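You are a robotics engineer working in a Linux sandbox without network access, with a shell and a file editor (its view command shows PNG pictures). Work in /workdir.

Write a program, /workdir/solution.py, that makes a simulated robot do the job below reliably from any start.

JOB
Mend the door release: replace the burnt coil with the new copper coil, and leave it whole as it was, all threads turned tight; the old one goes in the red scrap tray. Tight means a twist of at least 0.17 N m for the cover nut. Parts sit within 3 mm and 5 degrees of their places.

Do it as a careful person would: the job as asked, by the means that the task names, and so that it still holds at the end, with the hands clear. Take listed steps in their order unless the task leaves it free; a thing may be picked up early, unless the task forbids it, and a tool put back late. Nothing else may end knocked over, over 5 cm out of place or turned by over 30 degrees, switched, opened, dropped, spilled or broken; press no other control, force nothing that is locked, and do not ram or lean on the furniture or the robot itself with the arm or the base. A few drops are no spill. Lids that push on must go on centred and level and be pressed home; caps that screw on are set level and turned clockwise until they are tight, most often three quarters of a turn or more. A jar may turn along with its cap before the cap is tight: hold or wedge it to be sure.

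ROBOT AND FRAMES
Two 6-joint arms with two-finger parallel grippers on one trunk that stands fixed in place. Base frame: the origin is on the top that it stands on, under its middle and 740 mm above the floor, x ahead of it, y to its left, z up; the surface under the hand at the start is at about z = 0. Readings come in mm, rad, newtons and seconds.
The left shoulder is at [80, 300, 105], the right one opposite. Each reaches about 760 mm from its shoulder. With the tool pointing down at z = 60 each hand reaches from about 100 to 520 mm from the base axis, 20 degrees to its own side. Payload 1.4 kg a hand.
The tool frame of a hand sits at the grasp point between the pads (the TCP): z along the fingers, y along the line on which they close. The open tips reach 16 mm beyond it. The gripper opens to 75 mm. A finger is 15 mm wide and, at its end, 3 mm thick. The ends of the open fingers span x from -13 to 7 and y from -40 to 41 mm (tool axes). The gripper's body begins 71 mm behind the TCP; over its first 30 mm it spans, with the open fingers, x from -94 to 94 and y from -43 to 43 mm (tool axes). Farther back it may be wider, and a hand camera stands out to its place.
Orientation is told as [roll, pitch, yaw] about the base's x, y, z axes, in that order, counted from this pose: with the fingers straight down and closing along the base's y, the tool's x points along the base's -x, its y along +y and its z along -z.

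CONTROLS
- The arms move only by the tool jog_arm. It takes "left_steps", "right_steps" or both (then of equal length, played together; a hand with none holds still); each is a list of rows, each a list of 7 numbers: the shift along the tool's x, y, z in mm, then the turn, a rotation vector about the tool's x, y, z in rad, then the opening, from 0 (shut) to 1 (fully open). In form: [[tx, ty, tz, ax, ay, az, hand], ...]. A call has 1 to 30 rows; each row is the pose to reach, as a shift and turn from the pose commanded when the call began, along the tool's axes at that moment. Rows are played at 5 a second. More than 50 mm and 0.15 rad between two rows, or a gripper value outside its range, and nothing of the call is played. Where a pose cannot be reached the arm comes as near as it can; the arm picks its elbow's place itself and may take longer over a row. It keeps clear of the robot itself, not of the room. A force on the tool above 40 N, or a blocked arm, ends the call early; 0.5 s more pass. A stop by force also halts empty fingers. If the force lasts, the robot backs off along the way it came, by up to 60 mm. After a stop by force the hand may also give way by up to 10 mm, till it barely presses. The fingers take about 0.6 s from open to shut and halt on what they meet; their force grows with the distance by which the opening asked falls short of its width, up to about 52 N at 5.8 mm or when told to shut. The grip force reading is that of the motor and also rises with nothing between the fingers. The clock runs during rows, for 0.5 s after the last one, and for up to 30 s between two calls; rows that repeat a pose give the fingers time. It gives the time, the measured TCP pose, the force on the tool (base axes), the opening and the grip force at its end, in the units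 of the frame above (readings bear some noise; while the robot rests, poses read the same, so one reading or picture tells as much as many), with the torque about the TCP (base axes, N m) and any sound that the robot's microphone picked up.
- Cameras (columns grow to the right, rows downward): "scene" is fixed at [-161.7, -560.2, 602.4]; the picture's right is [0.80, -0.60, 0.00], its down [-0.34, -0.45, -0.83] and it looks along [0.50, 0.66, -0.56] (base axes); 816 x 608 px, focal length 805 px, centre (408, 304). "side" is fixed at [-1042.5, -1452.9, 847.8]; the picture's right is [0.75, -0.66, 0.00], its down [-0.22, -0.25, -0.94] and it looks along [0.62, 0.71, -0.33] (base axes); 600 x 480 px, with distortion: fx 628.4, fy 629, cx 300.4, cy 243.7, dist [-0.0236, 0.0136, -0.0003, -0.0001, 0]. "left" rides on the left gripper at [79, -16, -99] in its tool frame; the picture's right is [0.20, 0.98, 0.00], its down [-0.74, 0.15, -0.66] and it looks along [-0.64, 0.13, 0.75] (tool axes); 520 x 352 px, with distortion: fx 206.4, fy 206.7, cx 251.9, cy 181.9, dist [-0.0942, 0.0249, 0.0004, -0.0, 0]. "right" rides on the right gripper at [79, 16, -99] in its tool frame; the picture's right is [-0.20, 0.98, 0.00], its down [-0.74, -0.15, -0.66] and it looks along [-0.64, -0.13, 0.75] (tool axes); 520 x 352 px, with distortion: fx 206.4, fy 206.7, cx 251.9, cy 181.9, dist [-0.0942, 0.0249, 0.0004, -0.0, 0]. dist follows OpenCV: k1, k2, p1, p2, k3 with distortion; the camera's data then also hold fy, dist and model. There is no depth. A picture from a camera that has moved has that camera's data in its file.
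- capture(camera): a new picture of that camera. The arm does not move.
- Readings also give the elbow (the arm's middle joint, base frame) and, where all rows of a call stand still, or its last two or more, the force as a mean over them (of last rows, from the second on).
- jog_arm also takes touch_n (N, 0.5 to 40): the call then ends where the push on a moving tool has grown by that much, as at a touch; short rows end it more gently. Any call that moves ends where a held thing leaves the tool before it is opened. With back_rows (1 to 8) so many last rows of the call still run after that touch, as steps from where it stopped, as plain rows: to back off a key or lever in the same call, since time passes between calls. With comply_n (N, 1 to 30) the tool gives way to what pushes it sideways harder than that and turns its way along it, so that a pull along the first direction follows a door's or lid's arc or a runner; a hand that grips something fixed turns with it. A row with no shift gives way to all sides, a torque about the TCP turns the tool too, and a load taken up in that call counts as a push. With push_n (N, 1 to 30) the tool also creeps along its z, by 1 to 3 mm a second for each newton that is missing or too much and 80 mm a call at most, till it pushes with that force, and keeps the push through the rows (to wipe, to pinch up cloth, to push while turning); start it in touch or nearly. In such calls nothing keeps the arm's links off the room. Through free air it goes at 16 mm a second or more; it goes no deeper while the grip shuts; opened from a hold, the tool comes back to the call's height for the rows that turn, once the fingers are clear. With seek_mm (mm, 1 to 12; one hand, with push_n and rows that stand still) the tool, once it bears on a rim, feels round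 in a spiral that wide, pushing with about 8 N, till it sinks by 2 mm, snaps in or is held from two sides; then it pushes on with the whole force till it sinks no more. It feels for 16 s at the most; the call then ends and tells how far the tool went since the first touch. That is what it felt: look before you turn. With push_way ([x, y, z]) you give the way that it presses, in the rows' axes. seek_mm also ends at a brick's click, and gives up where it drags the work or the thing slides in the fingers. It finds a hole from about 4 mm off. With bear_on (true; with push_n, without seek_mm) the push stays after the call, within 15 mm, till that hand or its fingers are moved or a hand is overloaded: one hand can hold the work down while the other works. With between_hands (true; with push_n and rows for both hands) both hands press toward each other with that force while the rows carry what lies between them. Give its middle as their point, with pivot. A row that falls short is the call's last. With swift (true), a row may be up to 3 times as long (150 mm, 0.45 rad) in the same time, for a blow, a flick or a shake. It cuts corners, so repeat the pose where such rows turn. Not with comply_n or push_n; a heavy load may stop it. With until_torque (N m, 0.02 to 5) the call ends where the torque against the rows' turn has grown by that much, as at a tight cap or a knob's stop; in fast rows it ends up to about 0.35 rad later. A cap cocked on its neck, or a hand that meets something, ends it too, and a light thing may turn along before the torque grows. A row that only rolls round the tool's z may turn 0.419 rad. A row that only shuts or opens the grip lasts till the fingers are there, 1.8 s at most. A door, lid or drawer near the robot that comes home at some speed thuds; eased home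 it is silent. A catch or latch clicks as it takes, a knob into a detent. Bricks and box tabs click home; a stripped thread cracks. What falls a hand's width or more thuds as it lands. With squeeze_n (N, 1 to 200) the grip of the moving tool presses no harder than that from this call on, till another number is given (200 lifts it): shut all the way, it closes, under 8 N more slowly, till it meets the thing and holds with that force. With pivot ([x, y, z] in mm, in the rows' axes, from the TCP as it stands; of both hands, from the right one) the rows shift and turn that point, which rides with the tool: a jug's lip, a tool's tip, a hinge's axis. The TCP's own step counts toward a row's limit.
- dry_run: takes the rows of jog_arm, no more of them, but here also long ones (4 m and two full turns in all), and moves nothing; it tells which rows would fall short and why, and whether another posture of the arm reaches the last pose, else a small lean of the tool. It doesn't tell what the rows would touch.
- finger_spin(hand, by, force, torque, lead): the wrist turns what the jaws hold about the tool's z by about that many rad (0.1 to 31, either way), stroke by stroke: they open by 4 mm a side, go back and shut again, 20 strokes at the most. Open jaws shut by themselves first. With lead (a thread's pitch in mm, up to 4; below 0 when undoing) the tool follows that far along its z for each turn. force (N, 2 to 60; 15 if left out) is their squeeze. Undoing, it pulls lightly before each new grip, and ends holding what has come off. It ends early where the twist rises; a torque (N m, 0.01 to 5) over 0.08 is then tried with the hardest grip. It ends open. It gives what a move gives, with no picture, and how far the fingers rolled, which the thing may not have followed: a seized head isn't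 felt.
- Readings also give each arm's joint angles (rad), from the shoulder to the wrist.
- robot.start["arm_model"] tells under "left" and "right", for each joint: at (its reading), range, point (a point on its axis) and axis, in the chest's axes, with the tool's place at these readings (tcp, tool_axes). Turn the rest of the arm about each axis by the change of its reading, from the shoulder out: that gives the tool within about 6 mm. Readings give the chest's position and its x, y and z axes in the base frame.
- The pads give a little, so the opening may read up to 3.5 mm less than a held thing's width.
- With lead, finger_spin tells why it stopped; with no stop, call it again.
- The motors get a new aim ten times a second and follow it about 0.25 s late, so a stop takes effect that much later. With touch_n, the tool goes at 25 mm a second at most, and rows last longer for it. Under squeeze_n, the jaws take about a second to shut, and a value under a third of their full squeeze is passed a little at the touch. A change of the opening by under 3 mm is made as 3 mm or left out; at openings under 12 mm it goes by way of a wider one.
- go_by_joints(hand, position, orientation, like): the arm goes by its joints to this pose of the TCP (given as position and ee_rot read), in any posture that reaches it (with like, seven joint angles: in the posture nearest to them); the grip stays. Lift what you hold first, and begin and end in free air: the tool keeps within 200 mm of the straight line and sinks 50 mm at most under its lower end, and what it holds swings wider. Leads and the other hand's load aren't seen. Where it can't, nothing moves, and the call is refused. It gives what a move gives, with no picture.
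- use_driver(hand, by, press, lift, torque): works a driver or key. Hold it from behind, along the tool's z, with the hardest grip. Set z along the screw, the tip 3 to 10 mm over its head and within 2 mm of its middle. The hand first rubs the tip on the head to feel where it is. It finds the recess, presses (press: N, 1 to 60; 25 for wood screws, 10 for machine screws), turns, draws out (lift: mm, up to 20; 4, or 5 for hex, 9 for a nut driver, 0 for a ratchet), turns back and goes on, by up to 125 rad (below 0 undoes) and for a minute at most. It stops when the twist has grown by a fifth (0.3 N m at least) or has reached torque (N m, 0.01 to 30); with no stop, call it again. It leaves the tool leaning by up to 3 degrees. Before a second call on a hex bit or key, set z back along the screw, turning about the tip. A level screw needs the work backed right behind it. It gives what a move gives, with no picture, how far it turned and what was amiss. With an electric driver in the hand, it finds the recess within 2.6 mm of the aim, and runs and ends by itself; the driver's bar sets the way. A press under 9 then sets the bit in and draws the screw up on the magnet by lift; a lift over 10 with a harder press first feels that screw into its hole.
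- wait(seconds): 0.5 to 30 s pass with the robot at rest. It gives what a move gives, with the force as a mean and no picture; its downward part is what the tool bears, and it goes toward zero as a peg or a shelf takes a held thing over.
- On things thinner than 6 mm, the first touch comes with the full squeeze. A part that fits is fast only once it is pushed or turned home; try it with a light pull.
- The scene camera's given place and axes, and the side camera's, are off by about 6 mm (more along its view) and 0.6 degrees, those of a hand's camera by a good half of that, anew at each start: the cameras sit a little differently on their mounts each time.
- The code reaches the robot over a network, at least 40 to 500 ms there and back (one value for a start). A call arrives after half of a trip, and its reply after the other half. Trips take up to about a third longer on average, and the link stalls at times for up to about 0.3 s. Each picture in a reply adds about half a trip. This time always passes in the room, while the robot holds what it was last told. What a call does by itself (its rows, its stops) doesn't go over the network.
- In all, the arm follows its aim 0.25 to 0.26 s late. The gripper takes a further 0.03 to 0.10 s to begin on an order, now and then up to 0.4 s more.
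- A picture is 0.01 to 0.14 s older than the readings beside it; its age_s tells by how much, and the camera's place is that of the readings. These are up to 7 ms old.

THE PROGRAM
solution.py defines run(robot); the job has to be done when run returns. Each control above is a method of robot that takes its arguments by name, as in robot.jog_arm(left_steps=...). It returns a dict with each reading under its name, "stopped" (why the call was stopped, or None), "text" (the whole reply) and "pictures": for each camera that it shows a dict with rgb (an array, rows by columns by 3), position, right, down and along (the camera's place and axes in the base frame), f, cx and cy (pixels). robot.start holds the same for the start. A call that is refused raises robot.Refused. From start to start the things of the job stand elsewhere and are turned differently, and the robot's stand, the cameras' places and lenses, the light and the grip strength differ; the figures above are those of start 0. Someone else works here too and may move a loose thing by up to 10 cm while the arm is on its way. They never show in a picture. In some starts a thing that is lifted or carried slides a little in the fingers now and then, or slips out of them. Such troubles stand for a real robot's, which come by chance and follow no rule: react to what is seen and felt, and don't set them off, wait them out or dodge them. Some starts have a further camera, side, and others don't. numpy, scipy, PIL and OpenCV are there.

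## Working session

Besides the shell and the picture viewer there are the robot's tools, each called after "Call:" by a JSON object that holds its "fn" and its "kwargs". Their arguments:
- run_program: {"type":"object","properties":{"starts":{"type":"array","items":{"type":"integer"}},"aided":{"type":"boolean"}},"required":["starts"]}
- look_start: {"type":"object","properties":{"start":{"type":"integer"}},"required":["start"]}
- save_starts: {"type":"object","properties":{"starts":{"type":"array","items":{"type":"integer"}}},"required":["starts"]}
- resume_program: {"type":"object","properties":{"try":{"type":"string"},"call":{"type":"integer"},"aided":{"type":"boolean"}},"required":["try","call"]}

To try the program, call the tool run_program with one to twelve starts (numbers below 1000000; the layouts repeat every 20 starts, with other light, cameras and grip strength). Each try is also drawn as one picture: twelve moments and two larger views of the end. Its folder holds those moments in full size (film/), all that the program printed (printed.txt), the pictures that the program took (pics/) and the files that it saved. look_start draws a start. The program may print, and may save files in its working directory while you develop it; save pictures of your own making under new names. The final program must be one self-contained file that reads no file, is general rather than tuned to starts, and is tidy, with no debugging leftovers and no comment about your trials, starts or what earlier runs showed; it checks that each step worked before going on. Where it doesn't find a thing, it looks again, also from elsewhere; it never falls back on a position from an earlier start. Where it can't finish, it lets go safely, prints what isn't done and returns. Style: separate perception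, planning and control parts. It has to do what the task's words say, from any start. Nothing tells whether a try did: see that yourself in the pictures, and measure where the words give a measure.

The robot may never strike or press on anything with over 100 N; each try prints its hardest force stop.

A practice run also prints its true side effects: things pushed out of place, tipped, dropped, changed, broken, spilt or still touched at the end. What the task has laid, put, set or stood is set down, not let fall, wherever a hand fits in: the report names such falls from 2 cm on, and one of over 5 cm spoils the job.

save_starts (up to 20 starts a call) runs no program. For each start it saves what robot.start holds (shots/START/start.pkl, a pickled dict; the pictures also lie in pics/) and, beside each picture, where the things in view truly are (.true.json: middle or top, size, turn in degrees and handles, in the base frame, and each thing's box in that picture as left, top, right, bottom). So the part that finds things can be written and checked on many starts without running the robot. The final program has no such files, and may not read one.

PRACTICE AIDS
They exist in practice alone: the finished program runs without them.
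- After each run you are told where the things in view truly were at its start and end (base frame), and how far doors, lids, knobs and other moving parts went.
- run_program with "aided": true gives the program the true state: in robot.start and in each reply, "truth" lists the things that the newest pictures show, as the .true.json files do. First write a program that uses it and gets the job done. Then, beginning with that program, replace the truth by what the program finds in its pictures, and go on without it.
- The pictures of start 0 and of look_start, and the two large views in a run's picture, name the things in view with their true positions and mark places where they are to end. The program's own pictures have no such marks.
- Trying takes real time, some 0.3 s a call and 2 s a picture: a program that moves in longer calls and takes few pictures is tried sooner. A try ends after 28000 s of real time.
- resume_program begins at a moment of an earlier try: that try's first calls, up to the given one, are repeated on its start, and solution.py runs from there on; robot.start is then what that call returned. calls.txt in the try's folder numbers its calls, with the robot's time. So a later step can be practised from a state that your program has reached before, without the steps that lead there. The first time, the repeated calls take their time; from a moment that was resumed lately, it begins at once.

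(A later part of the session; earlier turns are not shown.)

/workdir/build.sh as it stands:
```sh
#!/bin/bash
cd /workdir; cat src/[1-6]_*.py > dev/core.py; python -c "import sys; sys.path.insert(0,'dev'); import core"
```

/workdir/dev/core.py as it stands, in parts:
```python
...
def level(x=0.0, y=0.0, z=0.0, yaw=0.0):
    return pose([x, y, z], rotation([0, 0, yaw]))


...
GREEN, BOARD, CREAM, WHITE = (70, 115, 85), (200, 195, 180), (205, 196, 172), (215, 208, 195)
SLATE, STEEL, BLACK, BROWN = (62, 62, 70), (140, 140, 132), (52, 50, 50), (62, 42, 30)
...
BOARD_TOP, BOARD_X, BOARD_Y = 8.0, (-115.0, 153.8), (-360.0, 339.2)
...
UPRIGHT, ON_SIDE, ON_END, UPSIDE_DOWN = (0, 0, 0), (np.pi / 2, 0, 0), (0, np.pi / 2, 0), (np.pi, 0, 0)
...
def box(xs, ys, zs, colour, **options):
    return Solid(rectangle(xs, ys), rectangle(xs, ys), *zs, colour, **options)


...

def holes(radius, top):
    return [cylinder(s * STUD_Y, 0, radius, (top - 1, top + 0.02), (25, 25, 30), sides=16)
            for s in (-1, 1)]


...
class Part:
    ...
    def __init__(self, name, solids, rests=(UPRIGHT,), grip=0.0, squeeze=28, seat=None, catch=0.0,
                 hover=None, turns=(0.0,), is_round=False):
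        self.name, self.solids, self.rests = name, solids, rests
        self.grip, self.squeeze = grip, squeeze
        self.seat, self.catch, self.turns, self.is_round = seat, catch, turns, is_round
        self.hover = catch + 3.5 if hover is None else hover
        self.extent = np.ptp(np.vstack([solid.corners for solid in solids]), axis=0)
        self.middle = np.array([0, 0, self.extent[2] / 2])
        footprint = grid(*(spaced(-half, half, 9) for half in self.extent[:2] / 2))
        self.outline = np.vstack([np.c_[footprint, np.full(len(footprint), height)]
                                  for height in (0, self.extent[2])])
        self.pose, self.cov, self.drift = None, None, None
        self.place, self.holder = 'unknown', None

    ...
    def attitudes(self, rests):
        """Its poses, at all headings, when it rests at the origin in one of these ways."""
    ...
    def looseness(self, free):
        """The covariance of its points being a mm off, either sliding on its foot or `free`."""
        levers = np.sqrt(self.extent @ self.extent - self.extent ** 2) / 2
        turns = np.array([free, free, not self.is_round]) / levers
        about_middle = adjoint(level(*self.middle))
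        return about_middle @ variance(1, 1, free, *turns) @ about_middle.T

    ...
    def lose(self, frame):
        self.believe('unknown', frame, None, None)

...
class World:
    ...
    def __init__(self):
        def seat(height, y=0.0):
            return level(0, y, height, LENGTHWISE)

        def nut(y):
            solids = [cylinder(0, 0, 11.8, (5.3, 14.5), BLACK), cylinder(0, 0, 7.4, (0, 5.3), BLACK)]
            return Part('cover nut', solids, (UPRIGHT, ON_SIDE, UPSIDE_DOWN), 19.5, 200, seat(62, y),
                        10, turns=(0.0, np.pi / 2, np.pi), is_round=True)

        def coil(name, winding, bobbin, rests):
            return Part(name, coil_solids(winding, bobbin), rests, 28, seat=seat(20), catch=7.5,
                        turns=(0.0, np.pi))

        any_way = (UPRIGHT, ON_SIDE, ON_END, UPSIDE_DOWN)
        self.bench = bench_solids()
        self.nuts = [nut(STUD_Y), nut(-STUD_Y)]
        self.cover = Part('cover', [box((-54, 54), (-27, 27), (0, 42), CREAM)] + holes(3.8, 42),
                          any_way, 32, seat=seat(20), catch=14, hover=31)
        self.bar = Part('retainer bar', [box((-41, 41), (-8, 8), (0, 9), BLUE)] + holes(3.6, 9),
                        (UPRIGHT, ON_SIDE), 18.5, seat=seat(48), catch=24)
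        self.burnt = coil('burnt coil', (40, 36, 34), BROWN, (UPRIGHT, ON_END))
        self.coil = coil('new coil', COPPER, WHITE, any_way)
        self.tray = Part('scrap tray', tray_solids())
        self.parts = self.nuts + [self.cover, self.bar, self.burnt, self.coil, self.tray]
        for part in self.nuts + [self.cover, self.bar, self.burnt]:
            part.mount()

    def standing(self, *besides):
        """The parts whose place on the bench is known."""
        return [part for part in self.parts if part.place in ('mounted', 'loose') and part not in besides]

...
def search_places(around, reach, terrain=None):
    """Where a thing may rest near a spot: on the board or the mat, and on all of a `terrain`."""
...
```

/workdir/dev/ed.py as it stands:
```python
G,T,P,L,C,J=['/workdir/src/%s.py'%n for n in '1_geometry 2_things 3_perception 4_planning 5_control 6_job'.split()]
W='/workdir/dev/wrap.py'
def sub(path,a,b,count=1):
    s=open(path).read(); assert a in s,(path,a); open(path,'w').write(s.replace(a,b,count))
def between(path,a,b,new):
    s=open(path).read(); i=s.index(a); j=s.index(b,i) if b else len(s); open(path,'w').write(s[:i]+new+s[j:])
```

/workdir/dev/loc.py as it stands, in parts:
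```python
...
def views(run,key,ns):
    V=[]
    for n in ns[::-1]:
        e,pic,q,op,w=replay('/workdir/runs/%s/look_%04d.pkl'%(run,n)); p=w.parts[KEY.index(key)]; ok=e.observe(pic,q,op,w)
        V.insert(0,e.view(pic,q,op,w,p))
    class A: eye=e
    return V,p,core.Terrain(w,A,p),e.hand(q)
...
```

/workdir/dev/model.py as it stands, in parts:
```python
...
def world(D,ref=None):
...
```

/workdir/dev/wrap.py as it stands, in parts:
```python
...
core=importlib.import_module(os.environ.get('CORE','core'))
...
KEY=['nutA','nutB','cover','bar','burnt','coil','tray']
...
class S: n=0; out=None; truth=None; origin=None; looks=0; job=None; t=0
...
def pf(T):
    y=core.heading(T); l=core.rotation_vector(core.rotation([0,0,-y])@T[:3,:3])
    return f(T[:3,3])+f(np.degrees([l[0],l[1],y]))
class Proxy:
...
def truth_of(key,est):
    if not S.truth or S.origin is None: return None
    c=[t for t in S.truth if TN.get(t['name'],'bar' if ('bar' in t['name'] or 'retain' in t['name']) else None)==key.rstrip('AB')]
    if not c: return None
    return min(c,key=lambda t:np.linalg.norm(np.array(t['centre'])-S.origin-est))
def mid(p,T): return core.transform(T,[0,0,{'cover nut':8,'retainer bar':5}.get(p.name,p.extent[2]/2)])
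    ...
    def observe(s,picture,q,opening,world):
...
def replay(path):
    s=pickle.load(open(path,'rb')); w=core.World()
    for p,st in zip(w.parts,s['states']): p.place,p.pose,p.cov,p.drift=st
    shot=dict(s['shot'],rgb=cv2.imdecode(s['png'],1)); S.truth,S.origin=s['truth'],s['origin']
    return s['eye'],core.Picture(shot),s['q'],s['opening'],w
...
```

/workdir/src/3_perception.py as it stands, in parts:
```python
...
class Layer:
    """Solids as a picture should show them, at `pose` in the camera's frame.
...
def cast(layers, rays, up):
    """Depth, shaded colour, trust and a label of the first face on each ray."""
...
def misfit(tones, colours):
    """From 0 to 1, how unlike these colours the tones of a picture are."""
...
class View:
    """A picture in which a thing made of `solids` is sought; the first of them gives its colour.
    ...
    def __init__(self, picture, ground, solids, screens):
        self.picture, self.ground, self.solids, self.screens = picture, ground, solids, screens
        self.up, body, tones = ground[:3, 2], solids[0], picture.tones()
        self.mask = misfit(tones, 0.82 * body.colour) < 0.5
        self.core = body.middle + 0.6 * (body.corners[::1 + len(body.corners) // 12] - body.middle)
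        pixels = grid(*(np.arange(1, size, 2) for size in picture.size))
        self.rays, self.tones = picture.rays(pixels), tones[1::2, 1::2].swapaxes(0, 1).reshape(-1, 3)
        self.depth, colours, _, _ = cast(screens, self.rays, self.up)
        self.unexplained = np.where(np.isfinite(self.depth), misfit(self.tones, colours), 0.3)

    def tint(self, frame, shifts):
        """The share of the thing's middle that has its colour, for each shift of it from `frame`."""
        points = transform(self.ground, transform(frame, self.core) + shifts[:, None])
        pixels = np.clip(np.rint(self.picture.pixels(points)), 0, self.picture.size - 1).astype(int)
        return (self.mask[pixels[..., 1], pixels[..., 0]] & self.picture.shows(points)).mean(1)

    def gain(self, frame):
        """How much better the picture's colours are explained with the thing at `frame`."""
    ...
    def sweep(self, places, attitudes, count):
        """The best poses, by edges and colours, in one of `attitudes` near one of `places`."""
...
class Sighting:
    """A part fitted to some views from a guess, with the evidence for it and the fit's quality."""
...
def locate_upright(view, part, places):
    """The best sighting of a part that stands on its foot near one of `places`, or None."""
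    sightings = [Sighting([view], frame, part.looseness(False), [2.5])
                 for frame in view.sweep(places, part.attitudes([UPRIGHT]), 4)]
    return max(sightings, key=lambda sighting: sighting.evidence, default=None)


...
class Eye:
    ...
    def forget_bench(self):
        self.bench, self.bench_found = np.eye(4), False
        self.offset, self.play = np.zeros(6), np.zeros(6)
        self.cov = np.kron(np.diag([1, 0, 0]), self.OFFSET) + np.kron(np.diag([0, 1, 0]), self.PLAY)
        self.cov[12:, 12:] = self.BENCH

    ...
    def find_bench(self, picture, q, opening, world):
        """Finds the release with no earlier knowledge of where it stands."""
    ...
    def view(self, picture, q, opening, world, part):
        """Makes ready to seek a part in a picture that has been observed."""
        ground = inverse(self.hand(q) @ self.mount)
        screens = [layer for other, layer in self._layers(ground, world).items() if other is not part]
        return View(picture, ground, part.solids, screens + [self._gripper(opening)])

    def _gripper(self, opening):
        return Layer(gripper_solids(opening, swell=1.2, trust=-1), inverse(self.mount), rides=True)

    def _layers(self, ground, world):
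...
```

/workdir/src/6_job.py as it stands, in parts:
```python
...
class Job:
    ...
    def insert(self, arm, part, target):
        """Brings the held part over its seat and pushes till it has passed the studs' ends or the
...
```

```bash
cd /workdir; sed -n 330,385p src/6_job.py; ls runs | tail -15; nproc; free -g
```

```text
    def grip_nut(self, arm, nut, yaw):
        """Turns the open hand back round a nut on its stud, centres it there and shuts it."""
        def goal():
            return level(*nut.pose[:3, 3] + [0, 0, nut.grip], yaw)

        if np.linalg.norm(arm.pose[:3, 3] - goal()[:3, 3]) > 10:
            self.travel(arm, goal(), nut.extent[1] + JAW_ROOM)
        else:
            arm.line(goal())
        self.look(arm)
        if (np.abs(arm.pose[:3, 3] - goal()[:3, 3]) > 2.5).any():
            self.settle(arm, nut, goal, lambda: np.zeros((1, 3)), 2.5)
        self.shut(arm, nut)

    def turn_nut(self, arm, nut, angle, step=0.12, sink=0.0, **options):
        """Turns the gripped nut, anticlockwise if positive. Returns whether a torque stopped it."""
        start, count = arm.pose, int(abs(angle) / step) + 1
        stopped = arm.work([level(*nut.pose[:2, 3], start[2, 3] - sink + PITCH * turn / (2 * np.pi),
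                                  heading(start) + turn)
                            for turn in np.linspace(0, angle, count + 1)[1:]], **options)
        turned = (angle + wrap(heading(arm.pose) - heading(start) - angle)) / (2 * np.pi)
        self.turns[nut] += turned
        nut.pose = raised(nut.pose, PITCH * turned)
        return stopped

    @staticmethod
    def comes_away(arm):
        """Pulls lightly on the gripped nut. Returns whether it is off its thread."""
        start = arm.pose
        arm.work([raised(start, 4.5), raised(start, 9)])
        return arm.pose[2, 3] - start[2, 3] > 5

    def remove_nut(self, nut):
        if nut.place != 'mounted':
            return
        arm, low, high = plan_turning(self.arms, nut)
        self.use(arm)
        while self.turns[nut] < 14:
            self.grip_nut(arm, nut, low)
            in_hand = level(z=(inverse(arm.pose) @ nut.pose)[2, 3])
            self.turn_nut(arm, nut, high - low)
            if self.turns[nut] > 4 and self.comes_away(arm):
                self.take_over(arm, nut, in_hand)
                self.park(nut)
                return
            arm.let_go()
        raise Unfinished('a cover nut does not come off')

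    def start_nut(self, arm, nut, low):
        """Sets a nut on its stud and turns it till its thread holds."""
        arm, target = self.fetch(nut, lambda: [nut.seat @ level(yaw=turn) for turn in nut.turns], [arm])
        self.insert(arm, nut, target)
        in_hand, before = nut.pose, self.turns[nut]
        nut.mount(self.height(arm, nut))
        arm.held = None
        self.turn_nut(arm, nut, -((heading(arm.pose) - low) % (2 * np.pi)), sink=4)
023_start28
023_start30
023_start33
024_start21
024_start22
024_start23
024_start25
024_start27
024_start28
024_start29
024_start30
024_start32
024_start33
024_start36
024_start38
2
               total        used        free      shared  buff/cache   available
Mem:               3           0           3           0           0           3
Swap:              0           0           0
```

```bash
cd /workdir; export OMP_NUM_THREADS=1; cat dev/show.py; cat dev/raw.py; python3 dev/show.py 024_start30 346,374 2 2; cat dev/tt.py; python3 dev/tt.py 024_start30 330 380 'release cover' | head -30
```

```text
# python dev/show.py RUN n1,n2 cols k [crop]  -> dev/a.png ; refits with current core
import sys; sys.path.insert(0,'/workdir/dev')
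from wrap import *
ims=[]
for item in sys.argv[2].split(','):
    run,n=item.split('@') if '@' in item else (sys.argv[1],item)
    eye,pic,q,w,world=replay('/workdir/runs/%s/look_%04d.pkl'%(run,int(n))); b=eye.hand(q)
    L=eye.observe(pic,q,w,world); ok=L is not None
    if not ok: L=eye._fit(pic,q,w,world,1)[0]
    print(item,ok,pf(eye.hand(q)),'jump',f(eye.hand(q)[:3,3]-b[:3,3]),*['%s:%.2f/%d'%(k,L[p].quality,L[p].sought)+(pf(p.pose) if k!='bench' and p.place=='held' else '') for k,p in zip(['bench']+KEY,['bench']+world.parts) if p in L and L[p].sought>2])
    ims.append(draw(pic,L.values(),int(sys.argv[4]),eval(sys.argv[5]) if len(sys.argv)>5 else None))
c=int(sys.argv[3])
while len(ims)%c: ims.append(ims[0]*0)
cv2.imwrite('/workdir/dev/a.png',np.vstack([np.hstack(ims[i:i+c]) for i in range(0,len(ims),c)]))
# python dev/raw.py RUN n:x0:y0,... w h k cols -> dev/a.png raw crops
import sys,pickle,cv2,numpy as np
sys.path.insert(0,'/workdir/dev'); import wrap
w,h,k,c=map(int,sys.argv[3:7]); ims=[]
for it in sys.argv[2].split(','):
    n,x,y=it.split(':'); run,n=n.split('@') if '@' in n else (sys.argv[1],n); x,y=int(x),int(y)
    im=cv2.imdecode(pickle.load(open('/workdir/runs/%s/look_%04d.pkl'%(run,int(n)),'rb'))['png'],1)[:,:,::-1]
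    ims.append(cv2.resize(im[y:y+h,x:x+w],None,fx=k,fy=k,interpolation=cv2.INTER_CUBIC))
while len(ims)%c: ims.append(ims[0]*0)
cv2.imwrite('/workdir/dev/a.png',np.vstack([np.hstack(ims[i:i+c]) for i in range(0,len(ims),c)]))
346 True (-39.5 77.5 135.6)(-0.5 -0.0 -0.3) jump (-2.1 -3.2 -0.6) bench:0.86/341 nutA:0.77/27 nutB:0.79/14 bar:0.60/71 coil:0.16/29 tray:0.75/40
374 True (-0.5 1.7 87.6)(1.1 -0.3 -90.3) jump (0.2 -0.4 -2.7) bench:0.76/159 nutA:0.81/12 nutB:0.86/23 cover:0.64/65
# tt.py RUN from to name-substring : truth of things at looks
import sys,glob; sys.path.insert(0,'/workdir/dev')
from wrap import *
last=None
for x in sorted(glob.glob('/workdir/runs/%s/look_*.pkl'%sys.argv[1])):
    n=int(x[-8:-4])
    if int(sys.argv[2])<=n<=int(sys.argv[3]):
        s=pickle.load(open(x,'rb'))
        t=[(t['name'][:12],f(np.array(t['centre'])-s['origin'],0),t['yaw'],t['tilt'],t['foot_top_z']) for t in s['truth'] if any(k in t['name'] for k in sys.argv[4].split(','))]
        if t!=last: print(n,*[' '.join(map(str,u))+' |' for u in t])
        last=t
331 release cove (-70 149 29) -90.0 0 [8.0, 50.0] |
341 release cove (-72 150 44) -90.0 0 [22.0, 65.0] |
346 release cove (-58 125 29) -92.0 0 [8.0, 50.0] |
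353 release cove (-58 125 47) -92.0 0 [26.0, 69.0] |
355 release cove (0 -2 102) -90.0 0 [80.0, 123.0] |
357 release cove (-1 -2 70) -91.0 1 [49.0, 92.0] |
359 release cove (-1 0 70) -90.0 1 [48.0, 91.0] |
361 release cove (1 -1 71) -90.0 1 [49.0, 92.0] |
363 release cove (0 -1 73) -90.0 1 [51.0, 94.0] |
365 release cove (-1 0 48) -90.0 1 [26.0, 70.0] |
367 release cove (0 0 44) -90.0 1 [23.0, 66.0] |
369 release cove (0 0 44) -90.0 1 [22.0, 65.0] |
371 release cove (0 0 44) -90.0 1 [22.0, 66.0] |
374 release cove (-2 0 44) -90.0 6 [20.0, 68.0] |
```

View /workdir/dev/a.png

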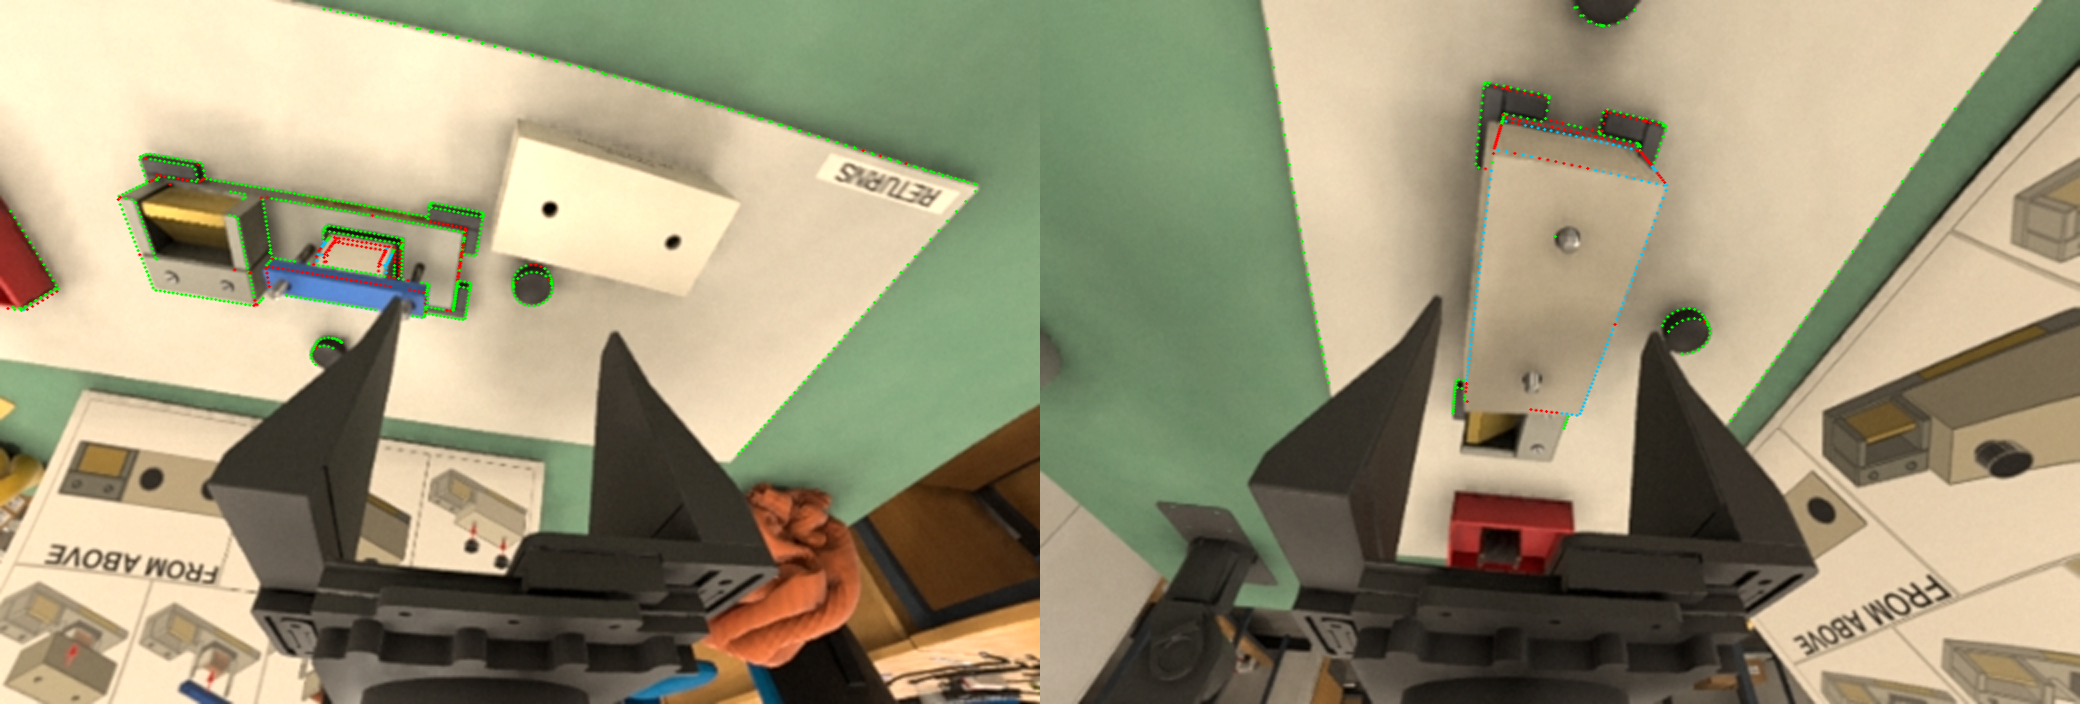

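```bash
cd /workdir; export OMP_NUM_THREADS=1; PYTHONPATH=dev python3 - <<'E'
from ed import *
sub(P,"misfit(self.tones, colours), 0.3)","misfit(self.tones, colours), 0.0)")
E
./build.sh; cat > dev/t40.py <<'E'
import sys; sys.path.insert(0,'/workdir/dev')
from loc import *
run,key,n=sys.argv[1].split(':')
V,p,ter,H=views(run,key,[int(n)]); v=V[0]; t=truth_of(key,H[:3,3]); c=np.array(t['centre'])-S.origin
F=core.level(c[0],c[1],t['foot_top_z'][0],np.radians(t['yaw']))
print('truth',c,t['yaw'],'tint',v.tint(F,np.zeros((1,3))),'gain',v.gain(F))
s=core.Sighting([v],F,p.looseness(False),[2.5]); print(s.evidence,s.quality,pf(s.pose))
t0=time.time(); fr=v.sweep(core.search_places(H[:3,3],150),p.attitudes([core.UPRIGHT]),6); print(time.time()-t0)
for F in fr:
    s=core.Sighting([v],F,p.looseness(False),[2.5]); print(pf(F),'gain %.0f'%v.gain(F),'ev %.0f q %.2f'%(s.evidence,s.quality),pf(s.pose))
cv2.imwrite('/workdir/dev/a.png',np.hstack([v.picture.rgb[:,:,::-1],np.repeat(v.mask[:,:,None]*255,3,2),cv2.resize(np.repeat(v.unexplained.reshape(260,176).T[:,:,None]*255,3,2),(520,352))]).astype(np.uint8))
E
python3 dev/t40.py 024_start30:cover:346
```

```text
truth [-58. 125.  29.] -92.0 tint [1.] gain 1.9512895650157354
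42.80027141974508 0.8405759313320205 (-57.9 125.1 8.0)(0.0 0.0 -92.3)
5.0968546867370605
(-90.0 124.0 8.0)(0.0 0.0 90.0) gain -4 ev -6 q 0.37 (-89.9 125.7 8.0)(0.0 0.0 89.8)
(-60.0 124.0 8.0)(0.0 0.0 90.0) gain 1 ev 43 q 0.84 (-57.9 125.1 8.0)(0.0 0.0 87.7)
(-90.0 103.0 8.0)(0.0 0.0 90.0) gain -4 ev -16 q 0.28 (-89.9 103.8 8.0)(0.0 0.0 89.9)
(-57.0 124.0 8.0)(0.0 0.0 84.4) gain 0 ev 43 q 0.84 (-57.9 125.1 8.0)(0.0 0.0 87.7)
(-90.0 154.0 8.0)(0.0 0.0 90.0) gain -4 ev -9 q 0.35 (-88.8 154.2 8.0)(0.0 0.0 90.5)
(-90.0 202.0 8.0)(0.0 0.0 90.0) gain -3 ev -6 q 0.36 (-89.4 200.5 8.0)(0.0 0.0 89.4)
```

View /workdir/dev/a.png

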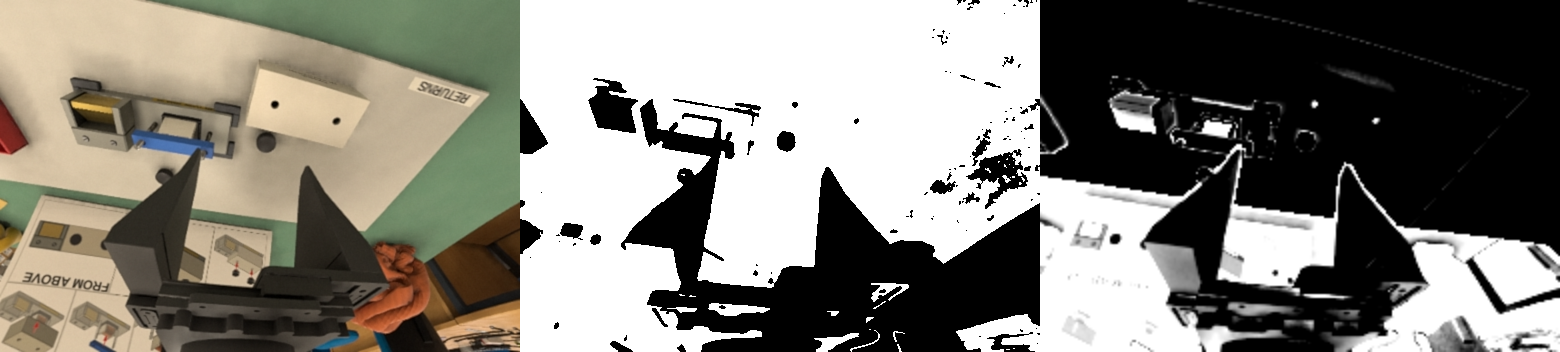

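```bash
cd /workdir; export OMP_NUM_THREADS=1; PYTHONPATH=dev python3 - <<'E'
from ed import *
sub(P,"""        self.depth, colours, _, _ = cast(screens, self.rays, self.up)
        self.unexplained = np.where(np.isfinite(self.depth), misfit(self.tones, colours), 0.0)""",
"""        self.depth, colours, trust, _ = cast(screens, self.rays, self.up)
        self.unexplained = misfit(self.tones, colours) * (trust >= 0)""")
sub(T,"""                          any_way, 32,""","""                          (UPRIGHT, ON_SIDE), 32,""")
sub(T,"""        any_way = (UPRIGHT, ON_SIDE, ON_END, UPSIDE_DOWN)
""","")
sub(T,"COPPER, WHITE, any_way)","COPPER, WHITE, (UPRIGHT, ON_SIDE, ON_END, UPSIDE_DOWN))")
E
./build.sh; python3 dev/loc.py 024_start30:cover:346 024_start30:cover:374 024_start30:cover:331; cat dev/t30.py
```

```text
024_start30:cover:346 34s truth ('(-58 125 29)', -92.0, 0)
   ev58 q0.82 (-95.1 213.9 36.5) up (0.16 0.99 0.04) z (1.0 -0.0 0.0) #23
   ev54 q0.76 (-95.4 207.2 43.4) up (0.09 1.00 0.04) z (1.0 -0.0 0.0) #24
   ev52 q0.77 (-95.2 219.9 37.9) up (0.07 1.00 -0.03) z (-1.0 0.0 -0.0) #11
024_start30:cover:374 42s truth ('(-2 0 44)', -90.0, 6)
   ev178 q0.88 (-2.3 0.2 44.3) up (0.00 0.12 0.99) z (0.1 -0.0 1.0) #22
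   ev147 q0.64 (-6.9 4.7 66.8) up (0.07 0.99 0.10) z (-1.0 -0.0 0.1) #4
   ev147 q0.66 (-7.1 5.0 68.3) up (-0.07 0.99 -0.09) z (1.0 0.0 -0.1) #7
024_start30:cover:331 40s truth ('(-70 149 29)', -90.0, 0)
   ev22 q0.66 (-48.3 13.2 63.5) up (0.15 0.98 0.12) z (-1.0 -0.1 0.1) #16
   ev18 q0.58 (-52.1 1.3 56.7) up (0.01 0.99 0.10) z (-1.0 -0.0 0.1) #17
   ev14 q0.66 (-52.8 70.1 55.6) up (0.05 0.99 0.11) z (-1.0 -0.0 0.1) #14
import sys,glob; sys.path.insert(0,'/workdir/dev')
from wrap import *
for r in sorted(glob.glob('/workdir/runs/%s*'%sys.argv[1]))[int(sys.argv[2])::2]:
    fs=sorted(glob.glob(r+'/look_*.pkl')); out=r[-2:]
    for x in (fs[0],fs[3]):
        e,pic,q,op,w=replay(x); B=e.bench.copy(); e.forget_bench(); w.tray.lose(None); w.coil.lose(None); t0=time.time()
        ok=e.find_bench(pic,q,op,w); out+=' | %s d%.1f %.0fs'%(ok,np.linalg.norm((e.bench-B)[:2,3]),time.time()-t0)
        for k,p in (('tray',w.tray),('coil',w.coil)):
            t0=time.time(); v=e.view(pic,q,op,w,p); F=core.locate_upright(v,p,core.search_places(np.zeros(2),np.inf))
            if F is None: out+=' %s:-'%k
            else:
                t=truth_of(k,mid(p,F)); out+=' %s:%.2f e%.1f'%(k,v.fit(F,p.looseness(False))[2],np.linalg.norm((mid(p,F)-np.array(t['centre'])+S.origin)[:2]) if t else -1)
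            out+=' %.0fs'%(time.time()-t0)
    print(out,flush=True)
```

View /workdir/dev/a.png

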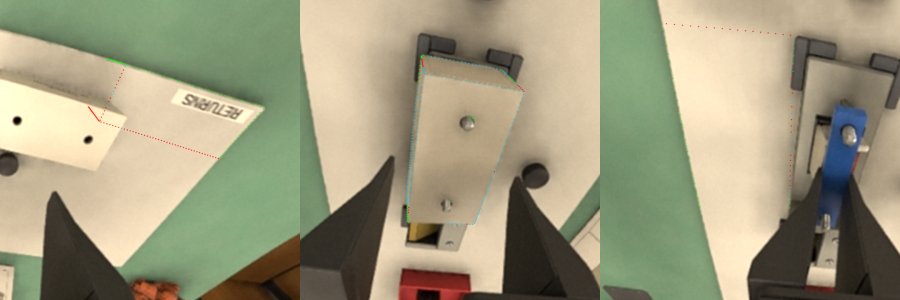

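```bash
cd /workdir; export OMP_NUM_THREADS=1; PYTHONPATH=dev python3 - <<'E'
from ed import *
sub(T,"def holes(radius, top):",'''def board_rim():
    """A screen over the board's outline, which would pass for the edge of a pale part."""
    strips = [((x - 7, x + 7), BOARD_Y) for x in BOARD_X] + [(BOARD_X, (y - 9, y + 9)) for y in BOARD_Y]
    return [box(xs, ys, (0, BOARD_TOP + 0.1), BOARD, trust=-1) for xs, ys in strips]


def holes(radius, top):''')
sub(P,"return View(picture, ground, part.solids, screens + [self._gripper(opening)])","screens += [Layer(board_rim(), ground), self._gripper(opening)]\n        return View(picture, ground, part.solids, screens)")
E
./build.sh; cat > dev/t30.py <<'E'
import sys,glob; sys.path.insert(0,'/workdir/dev')
from wrap import *
for r in sorted(glob.glob('/workdir/runs/%s*'%sys.argv[1]))[int(sys.argv[2])::2]:
    fs=sorted(glob.glob(r+'/look_*.pkl')); out=r[-2:]
    for x in (fs[0],fs[3]):
        e,pic,q,op,w=replay(x); B=e.bench.copy(); e.forget_bench(); w.tray.lose(None); w.coil.lose(None); t0=time.time()
        ok=e.find_bench(pic,q,op,w); out+=' | %s d%.1f %.0fs'%(ok,np.linalg.norm((e.bench-B)[:2,3]),time.time()-t0)
        for k,p in (('tray',w.tray),('coil',w.coil)):
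            t0=time.time(); v=e.view(pic,q,op,w,p); s=core.locate_upright(v,p,core.search_places(np.zeros(2),np.inf))
            if s is None: out+=' %s:-'%k
            else:
                F=s.pose; t=truth_of(k,mid(p,F)); out+=' %s:%.2f/%.0f e%.1f'%(k,s.quality,s.evidence,np.linalg.norm((mid(p,F)-np.array(t['centre'])+S.origin)[:2]) if t else -1)
            out+=' %.0fs'%(time.time()-t0)
    print(out,flush=True)
E
(python3 dev/t30.py 024 0 > /tmp/a0 2>&1 &) ; python3 dev/loc.py 024_start30:cover:346 024_start30:cover:374 024_start30:cover:331;  python3 dev/t30.py 024 1; cat /tmp/a0
```

```text
024_start30:cover:346 40s truth ('(-58 125 29)', -92.0, 0)
   ev44 q0.85 (-58.2 125.0 29.2) up (-0.00 0.01 1.00) z (0.0 0.0 1.0) #30
   ev11 q0.55 (-60.9 119.2 35.1) up (0.08 0.98 -0.19) z (-1.0 0.0 -0.2) #5
   ev11 q0.55 (-60.7 120.1 34.0) up (-0.12 0.97 0.19) z (1.0 -0.0 0.2) #4
024_start30:cover:374 51s truth ('(-2 0 44)', -90.0, 6)
   ev178 q0.88 (-2.3 0.2 44.3) up (0.00 0.12 0.99) z (0.1 -0.0 1.0) #22
   ev147 q0.64 (-6.9 4.7 66.8) up (0.07 0.99 0.10) z (-1.0 -0.0 0.1) #4
   ev147 q0.66 (-7.1 5.0 68.3) up (-0.07 0.99 -0.09) z (1.0 0.0 -0.1) #7
024_start30:cover:331 50s truth ('(-70 149 29)', -90.0, 0)
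   ev5 q0.49 (-52.8 89.0 55.6) up (0.05 0.99 0.10) z (-1.0 -0.0 0.1) #15
   ev4 q0.45 (-54.2 78.4 41.5) up (0.16 0.98 0.10) z (-1.0 -0.0 0.1) #21
   ev1 q0.39 (-53.8 86.9 45.6) up (0.27 0.96 0.10) z (-1.0 -0.0 0.1) #30
22 | True d19.9 9s tray:0.69/550 e1.8 6s coil:0.58/23 e2.0 2s | True d13.8 9s tray:0.85/428 e1.3 7s coil:0.34/6 e505.0 2s
25 | True d18.2 8s tray:0.86/233 e1.8 5s coil:0.33/6 e420.3 1s | True d19.9 8s tray:0.94/229 e1.4 6s coil:0.74/17 e1.2 2s
28 | True d4.3 9s tray:0.75/393 e1.3 6s coil:0.60/22 e2.3 2s | True d20.6 8s tray:0.82/283 e1.2 7s coil:0.28/3 e546.8 2s
30 | True d26.0 7s tray:0.84/304 e1.0 7s coil:0.47/8 e486.6 2s | True d27.9 8s tray:0.79/189 e1.2 6s coil:0.70/22 e0.8 2s
33 | True d8.6 8s tray:- 2s coil:0.79/23 e5.0 1s | True d24.7 7s tray:0.93/226 e2.7 6s coil:0.76/22 e5.1 2s
38 | True d11.2 8s tray:0.81/392 e1.3 6s coil:0.81/51 e1.0 2s | True d23.3 9s tray:0.84/297 e1.4 7s coil:0.30/3 e473.8 2s
21 | True d20.1 8s tray:0.69/486 e1.6 5s coil:0.78/42 e1.4 2s | True d24.7 8s tray:0.76/367 e1.2 6s coil:0.26/3 e498.6 2s
23 | True d16.5 7s tray:0.78/220 e1.5 3s coil:0.33/8 e428.1 1s | True d2.2 7s tray:0.82/278 e0.9 6s coil:0.78/30 e0.2 2s
27 | True d14.9 7s tray:0.01/-93 e684.8 2s coil:0.79/37 e1.0 1s | True d31.4 8s tray:0.94/262 e1.1 6s coil:0.81/69 e1.0 2s
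29 | True d12.3 8s tray:0.90/184 e2.2 4s coil:0.35/7 e508.3 1s | True d13.1 8s tray:0.97/198 e1.6 7s coil:0.84/37 e1.8 2s
32 | True d35.5 8s tray:0.04/-137 e685.3 2s coil:0.69/42 e0.7 1s | True d4.9 9s tray:0.80/194 e1.6 4s coil:0.70/55 e1.4 2s
36 | True d13.7 9s tray:0.88/267 e1.7 5s coil:0.34/4 e348.4 2s | True d8.1 9s tray:0.97/223 e0.8 6s coil:0.25/2 e344.9 2s
```

```bash
cd /workdir; export OMP_NUM_THREADS=1; cat > dev/t41.py <<'E'
# spot test: loose parts, removed from the world, sought within 150 mm
import sys,glob; sys.path.insert(0,'/workdir/dev')
from wrap import *
rng=np.random.default_rng(int(sys.argv[2]))
for r in sorted(glob.glob('/workdir/runs/%s*'%sys.argv[1]))[int(sys.argv[2])::2]:
    fs=sorted(glob.glob(r+'/look_*.pkl'))[20:]
    for x in rng.choice(fs,int(sys.argv[3]),replace=False):
        e,pic,q,op,w=replay(x); L=e.observe(pic,q,op,w)
        if L is None: continue
        for k,p in zip(KEY,w.parts):
            if p.place!='loose' or k in('tray',) or L[p].sought<(3 if k.startswith('nut') else 8): continue
            t0=time.time(); v=e.view(pic,q,op,w,p); s=core.locate_upright(v,p,core.search_places(p.centre,150))
            t=truth_of(k,p.centre); err=-1
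            if s and t: err=np.linalg.norm((mid(p,s.pose)-np.array(t['centre'])+S.origin)[:2])
            print(r[-2:],x[-8:-4],k,'track %.2f/%d'%(L[p].quality,L[p].sought),'spot',s and '%.2f ev%.0f e%.1f'%(s.quality,s.evidence,err),'%.0fs'%(time.time()-t0),'BAD' if s and s.quality>.55 and err>4 else 'miss' if not s or s.quality<=.55 else '',flush=True)
E
(timeout 560 python3 dev/t41.py 024 0 8 > /tmp/a0 2>&1 &) ; timeout 560 python3 dev/t41.py 024 1 8 > /tmp/a1 2>&1; sleep 15; cat /tmp/a0 /tmp/a1 | awk '{k=$3; sub(/[AB]$/,"",k); n[k]++; if($NF=="BAD")b[k]++; if($NF=="miss")m[k]++} END{for(k in n) print k,n[k],"bad",b[k],"miss",m[k]}'; cat /tmp/a0 /tmp/a1 | grep -E 'BAD|miss|Error' | sort -k3,3 | head -70
```

```text
nut 91 bad 7 miss 2
coil 5 bad  miss 2
cover 30 bad 1 miss 2
burnt 1 bad  miss 
bar 11 bad  miss 4
29 0254 bar track 0.43/16 spot None 0s miss
29 0256 bar track 0.41/16 spot None 0s miss
29 0258 bar track 0.42/16 spot None 0s miss
29 0278 bar track 0.50/16 spot None 0s miss
25 0112 coil track 0.06/76 spot 0.10 ev0 e319.5 1s miss
25 0171 coil track 0.14/61 spot 0.28 ev1 e318.5 1s miss
27 0227 cover track 0.80/13 spot 0.80 ev20 e40.3 2s BAD
27 0282 cover track 0.89/60 spot 0.32 ev34 e63.9 7s miss
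36 0255 cover track 0.81/26 spot 0.52 ev74 e35.1 3s miss
21 0226 nutA track 0.63/5 spot 0.38 ev3 e155.2 0s miss
22 0279 nutA track 0.64/6 spot 0.90 ev20 e154.8 0s BAD
28 0271 nutA track 0.71/12 spot 0.84 ev19 e155.7 0s BAD
30 0190 nutA track 0.65/6 spot 0.87 ev15 e152.9 0s BAD
30 0317 nutA track 0.72/7 spot 0.87 ev16 e152.5 0s BAD
30 0404 nutA track 0.68/12 spot 0.90 ev21 e152.2 0s BAD
30 0406 nutA track 0.73/11 spot 0.90 ev20 e152.2 0s BAD
38 0248 nutA track 0.35/3 spot 0.86 ev16 e154.7 0s BAD
36 0380 nutB track 0.60/7 spot 0.00 ev0 e125.9 0s miss
```

```bash
cd /workdir; export OMP_NUM_THREADS=1; PYTHONPATH=dev python3 - <<'E'
from ed import *
sub(P,"""        screens = [layer for other, layer in self._layers(ground, world).items() if other is not part]
""","""        screens = [layer for other, layer in self._layers(ground, world).items() if other is not part]
        screens += [Layer([twin.shroud], ground @ twin.pose)
                    for twin in world.standing(part) if twin.name == part.name]
""")
sub(T,"""        self.pose, self.cov, self.drift = None, None, None
        self.place,""","""        self.shroud = box(*np.transpose(self.middle + np.outer([-1, 1], self.extent / 2 + 3)), BLACK,
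                          trust=-1)
        self.pose, self.cov, self.drift = None, None, None
        self.place,""")
E
./build.sh; python3 dev/t40.py 024_start27:cover:282; cp dev/a.png /tmp/1.png;  python3 dev/t40.py 024_start36:cover:255; python3 -c "
import cv2,numpy as np
cv2.imwrite('/workdir/dev/a.png',np.vstack([cv2.imread('/tmp/1.png'),cv2.imread('/workdir/dev/a.png')]))"
```

```text
truth [94.  5. 29.] -90.0 tint [1.] gain 1.759630464534603
34.81841802119535 0.8951676709539942 (95.5 4.7 8.0)(0.0 0.0 -90.0)
6.6026575565338135
(102.0 -62.0 8.0)(0.0 0.0 168.8) gain 32 ev 31 q 0.28 (101.9 -62.7 8.0)(0.0 0.0 168.9)
(96.0 -59.0 8.0)(0.0 0.0 157.5) gain 34 ev 34 q 0.32 (96.5 -58.9 8.0)(0.0 0.0 156.8)
(99.0 -65.0 8.0)(0.0 0.0 163.1) gain 32 ev 29 q 0.19 (98.9 -65.3 8.0)(0.0 0.0 162.6)
(99.0 -65.0 8.0)(0.0 0.0 163.1) gain 32 ev 29 q 0.19 (98.9 -65.3 8.0)(0.0 0.0 162.6)
(105.0 -59.0 8.0)(0.0 0.0 174.4) gain 32 ev 29 q 0.18 (104.8 -60.9 8.0)(0.0 0.0 174.9)
(96.0 -65.0 8.0)(0.0 0.0 146.2) gain 30 ev 25 q 0.21 (96.3 -65.1 8.0)(0.0 0.0 146.0)
truth [ 94. -54.  29.] -90.0 tint [0.12] gain 68.82060085907906
79.3568385156517 0.8056495595679223 (93.8 -54.3 8.0)(0.0 0.0 -89.7)
6.1235032081604
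(69.0 -23.0 8.0)(0.0 0.0 11.2) gain 65 ev 69 q 0.30 (68.6 -25.1 8.0)(0.0 0.0 10.1)
(69.0 -23.0 8.0)(0.0 0.0 16.9) gain 61 ev 63 q 0.18 (68.4 -25.8 8.0)(0.0 0.0 15.8)
(81.0 -23.0 8.0)(0.0 0.0 5.6) gain 35 ev 38 q 0.31 (81.2 -25.3 8.0)(0.0 0.0 3.1)
(81.0 -23.0 8.0)(0.0 0.0 22.5) gain 26 ev 14 q 0.05 (81.0 -22.9 8.0)(0.0 0.0 22.7)
(96.0 -20.0 8.0)(0.0 0.0 163.1) gain 22 ev 15 q 0.15 (96.0 -20.0 8.0)(0.0 0.0 163.5)
(93.0 -23.0 8.0)(0.0 0.0 180.0) gain 23 ev 29 q 0.33 (93.0 -25.5 8.0)(0.0 0.0 177.6)
```

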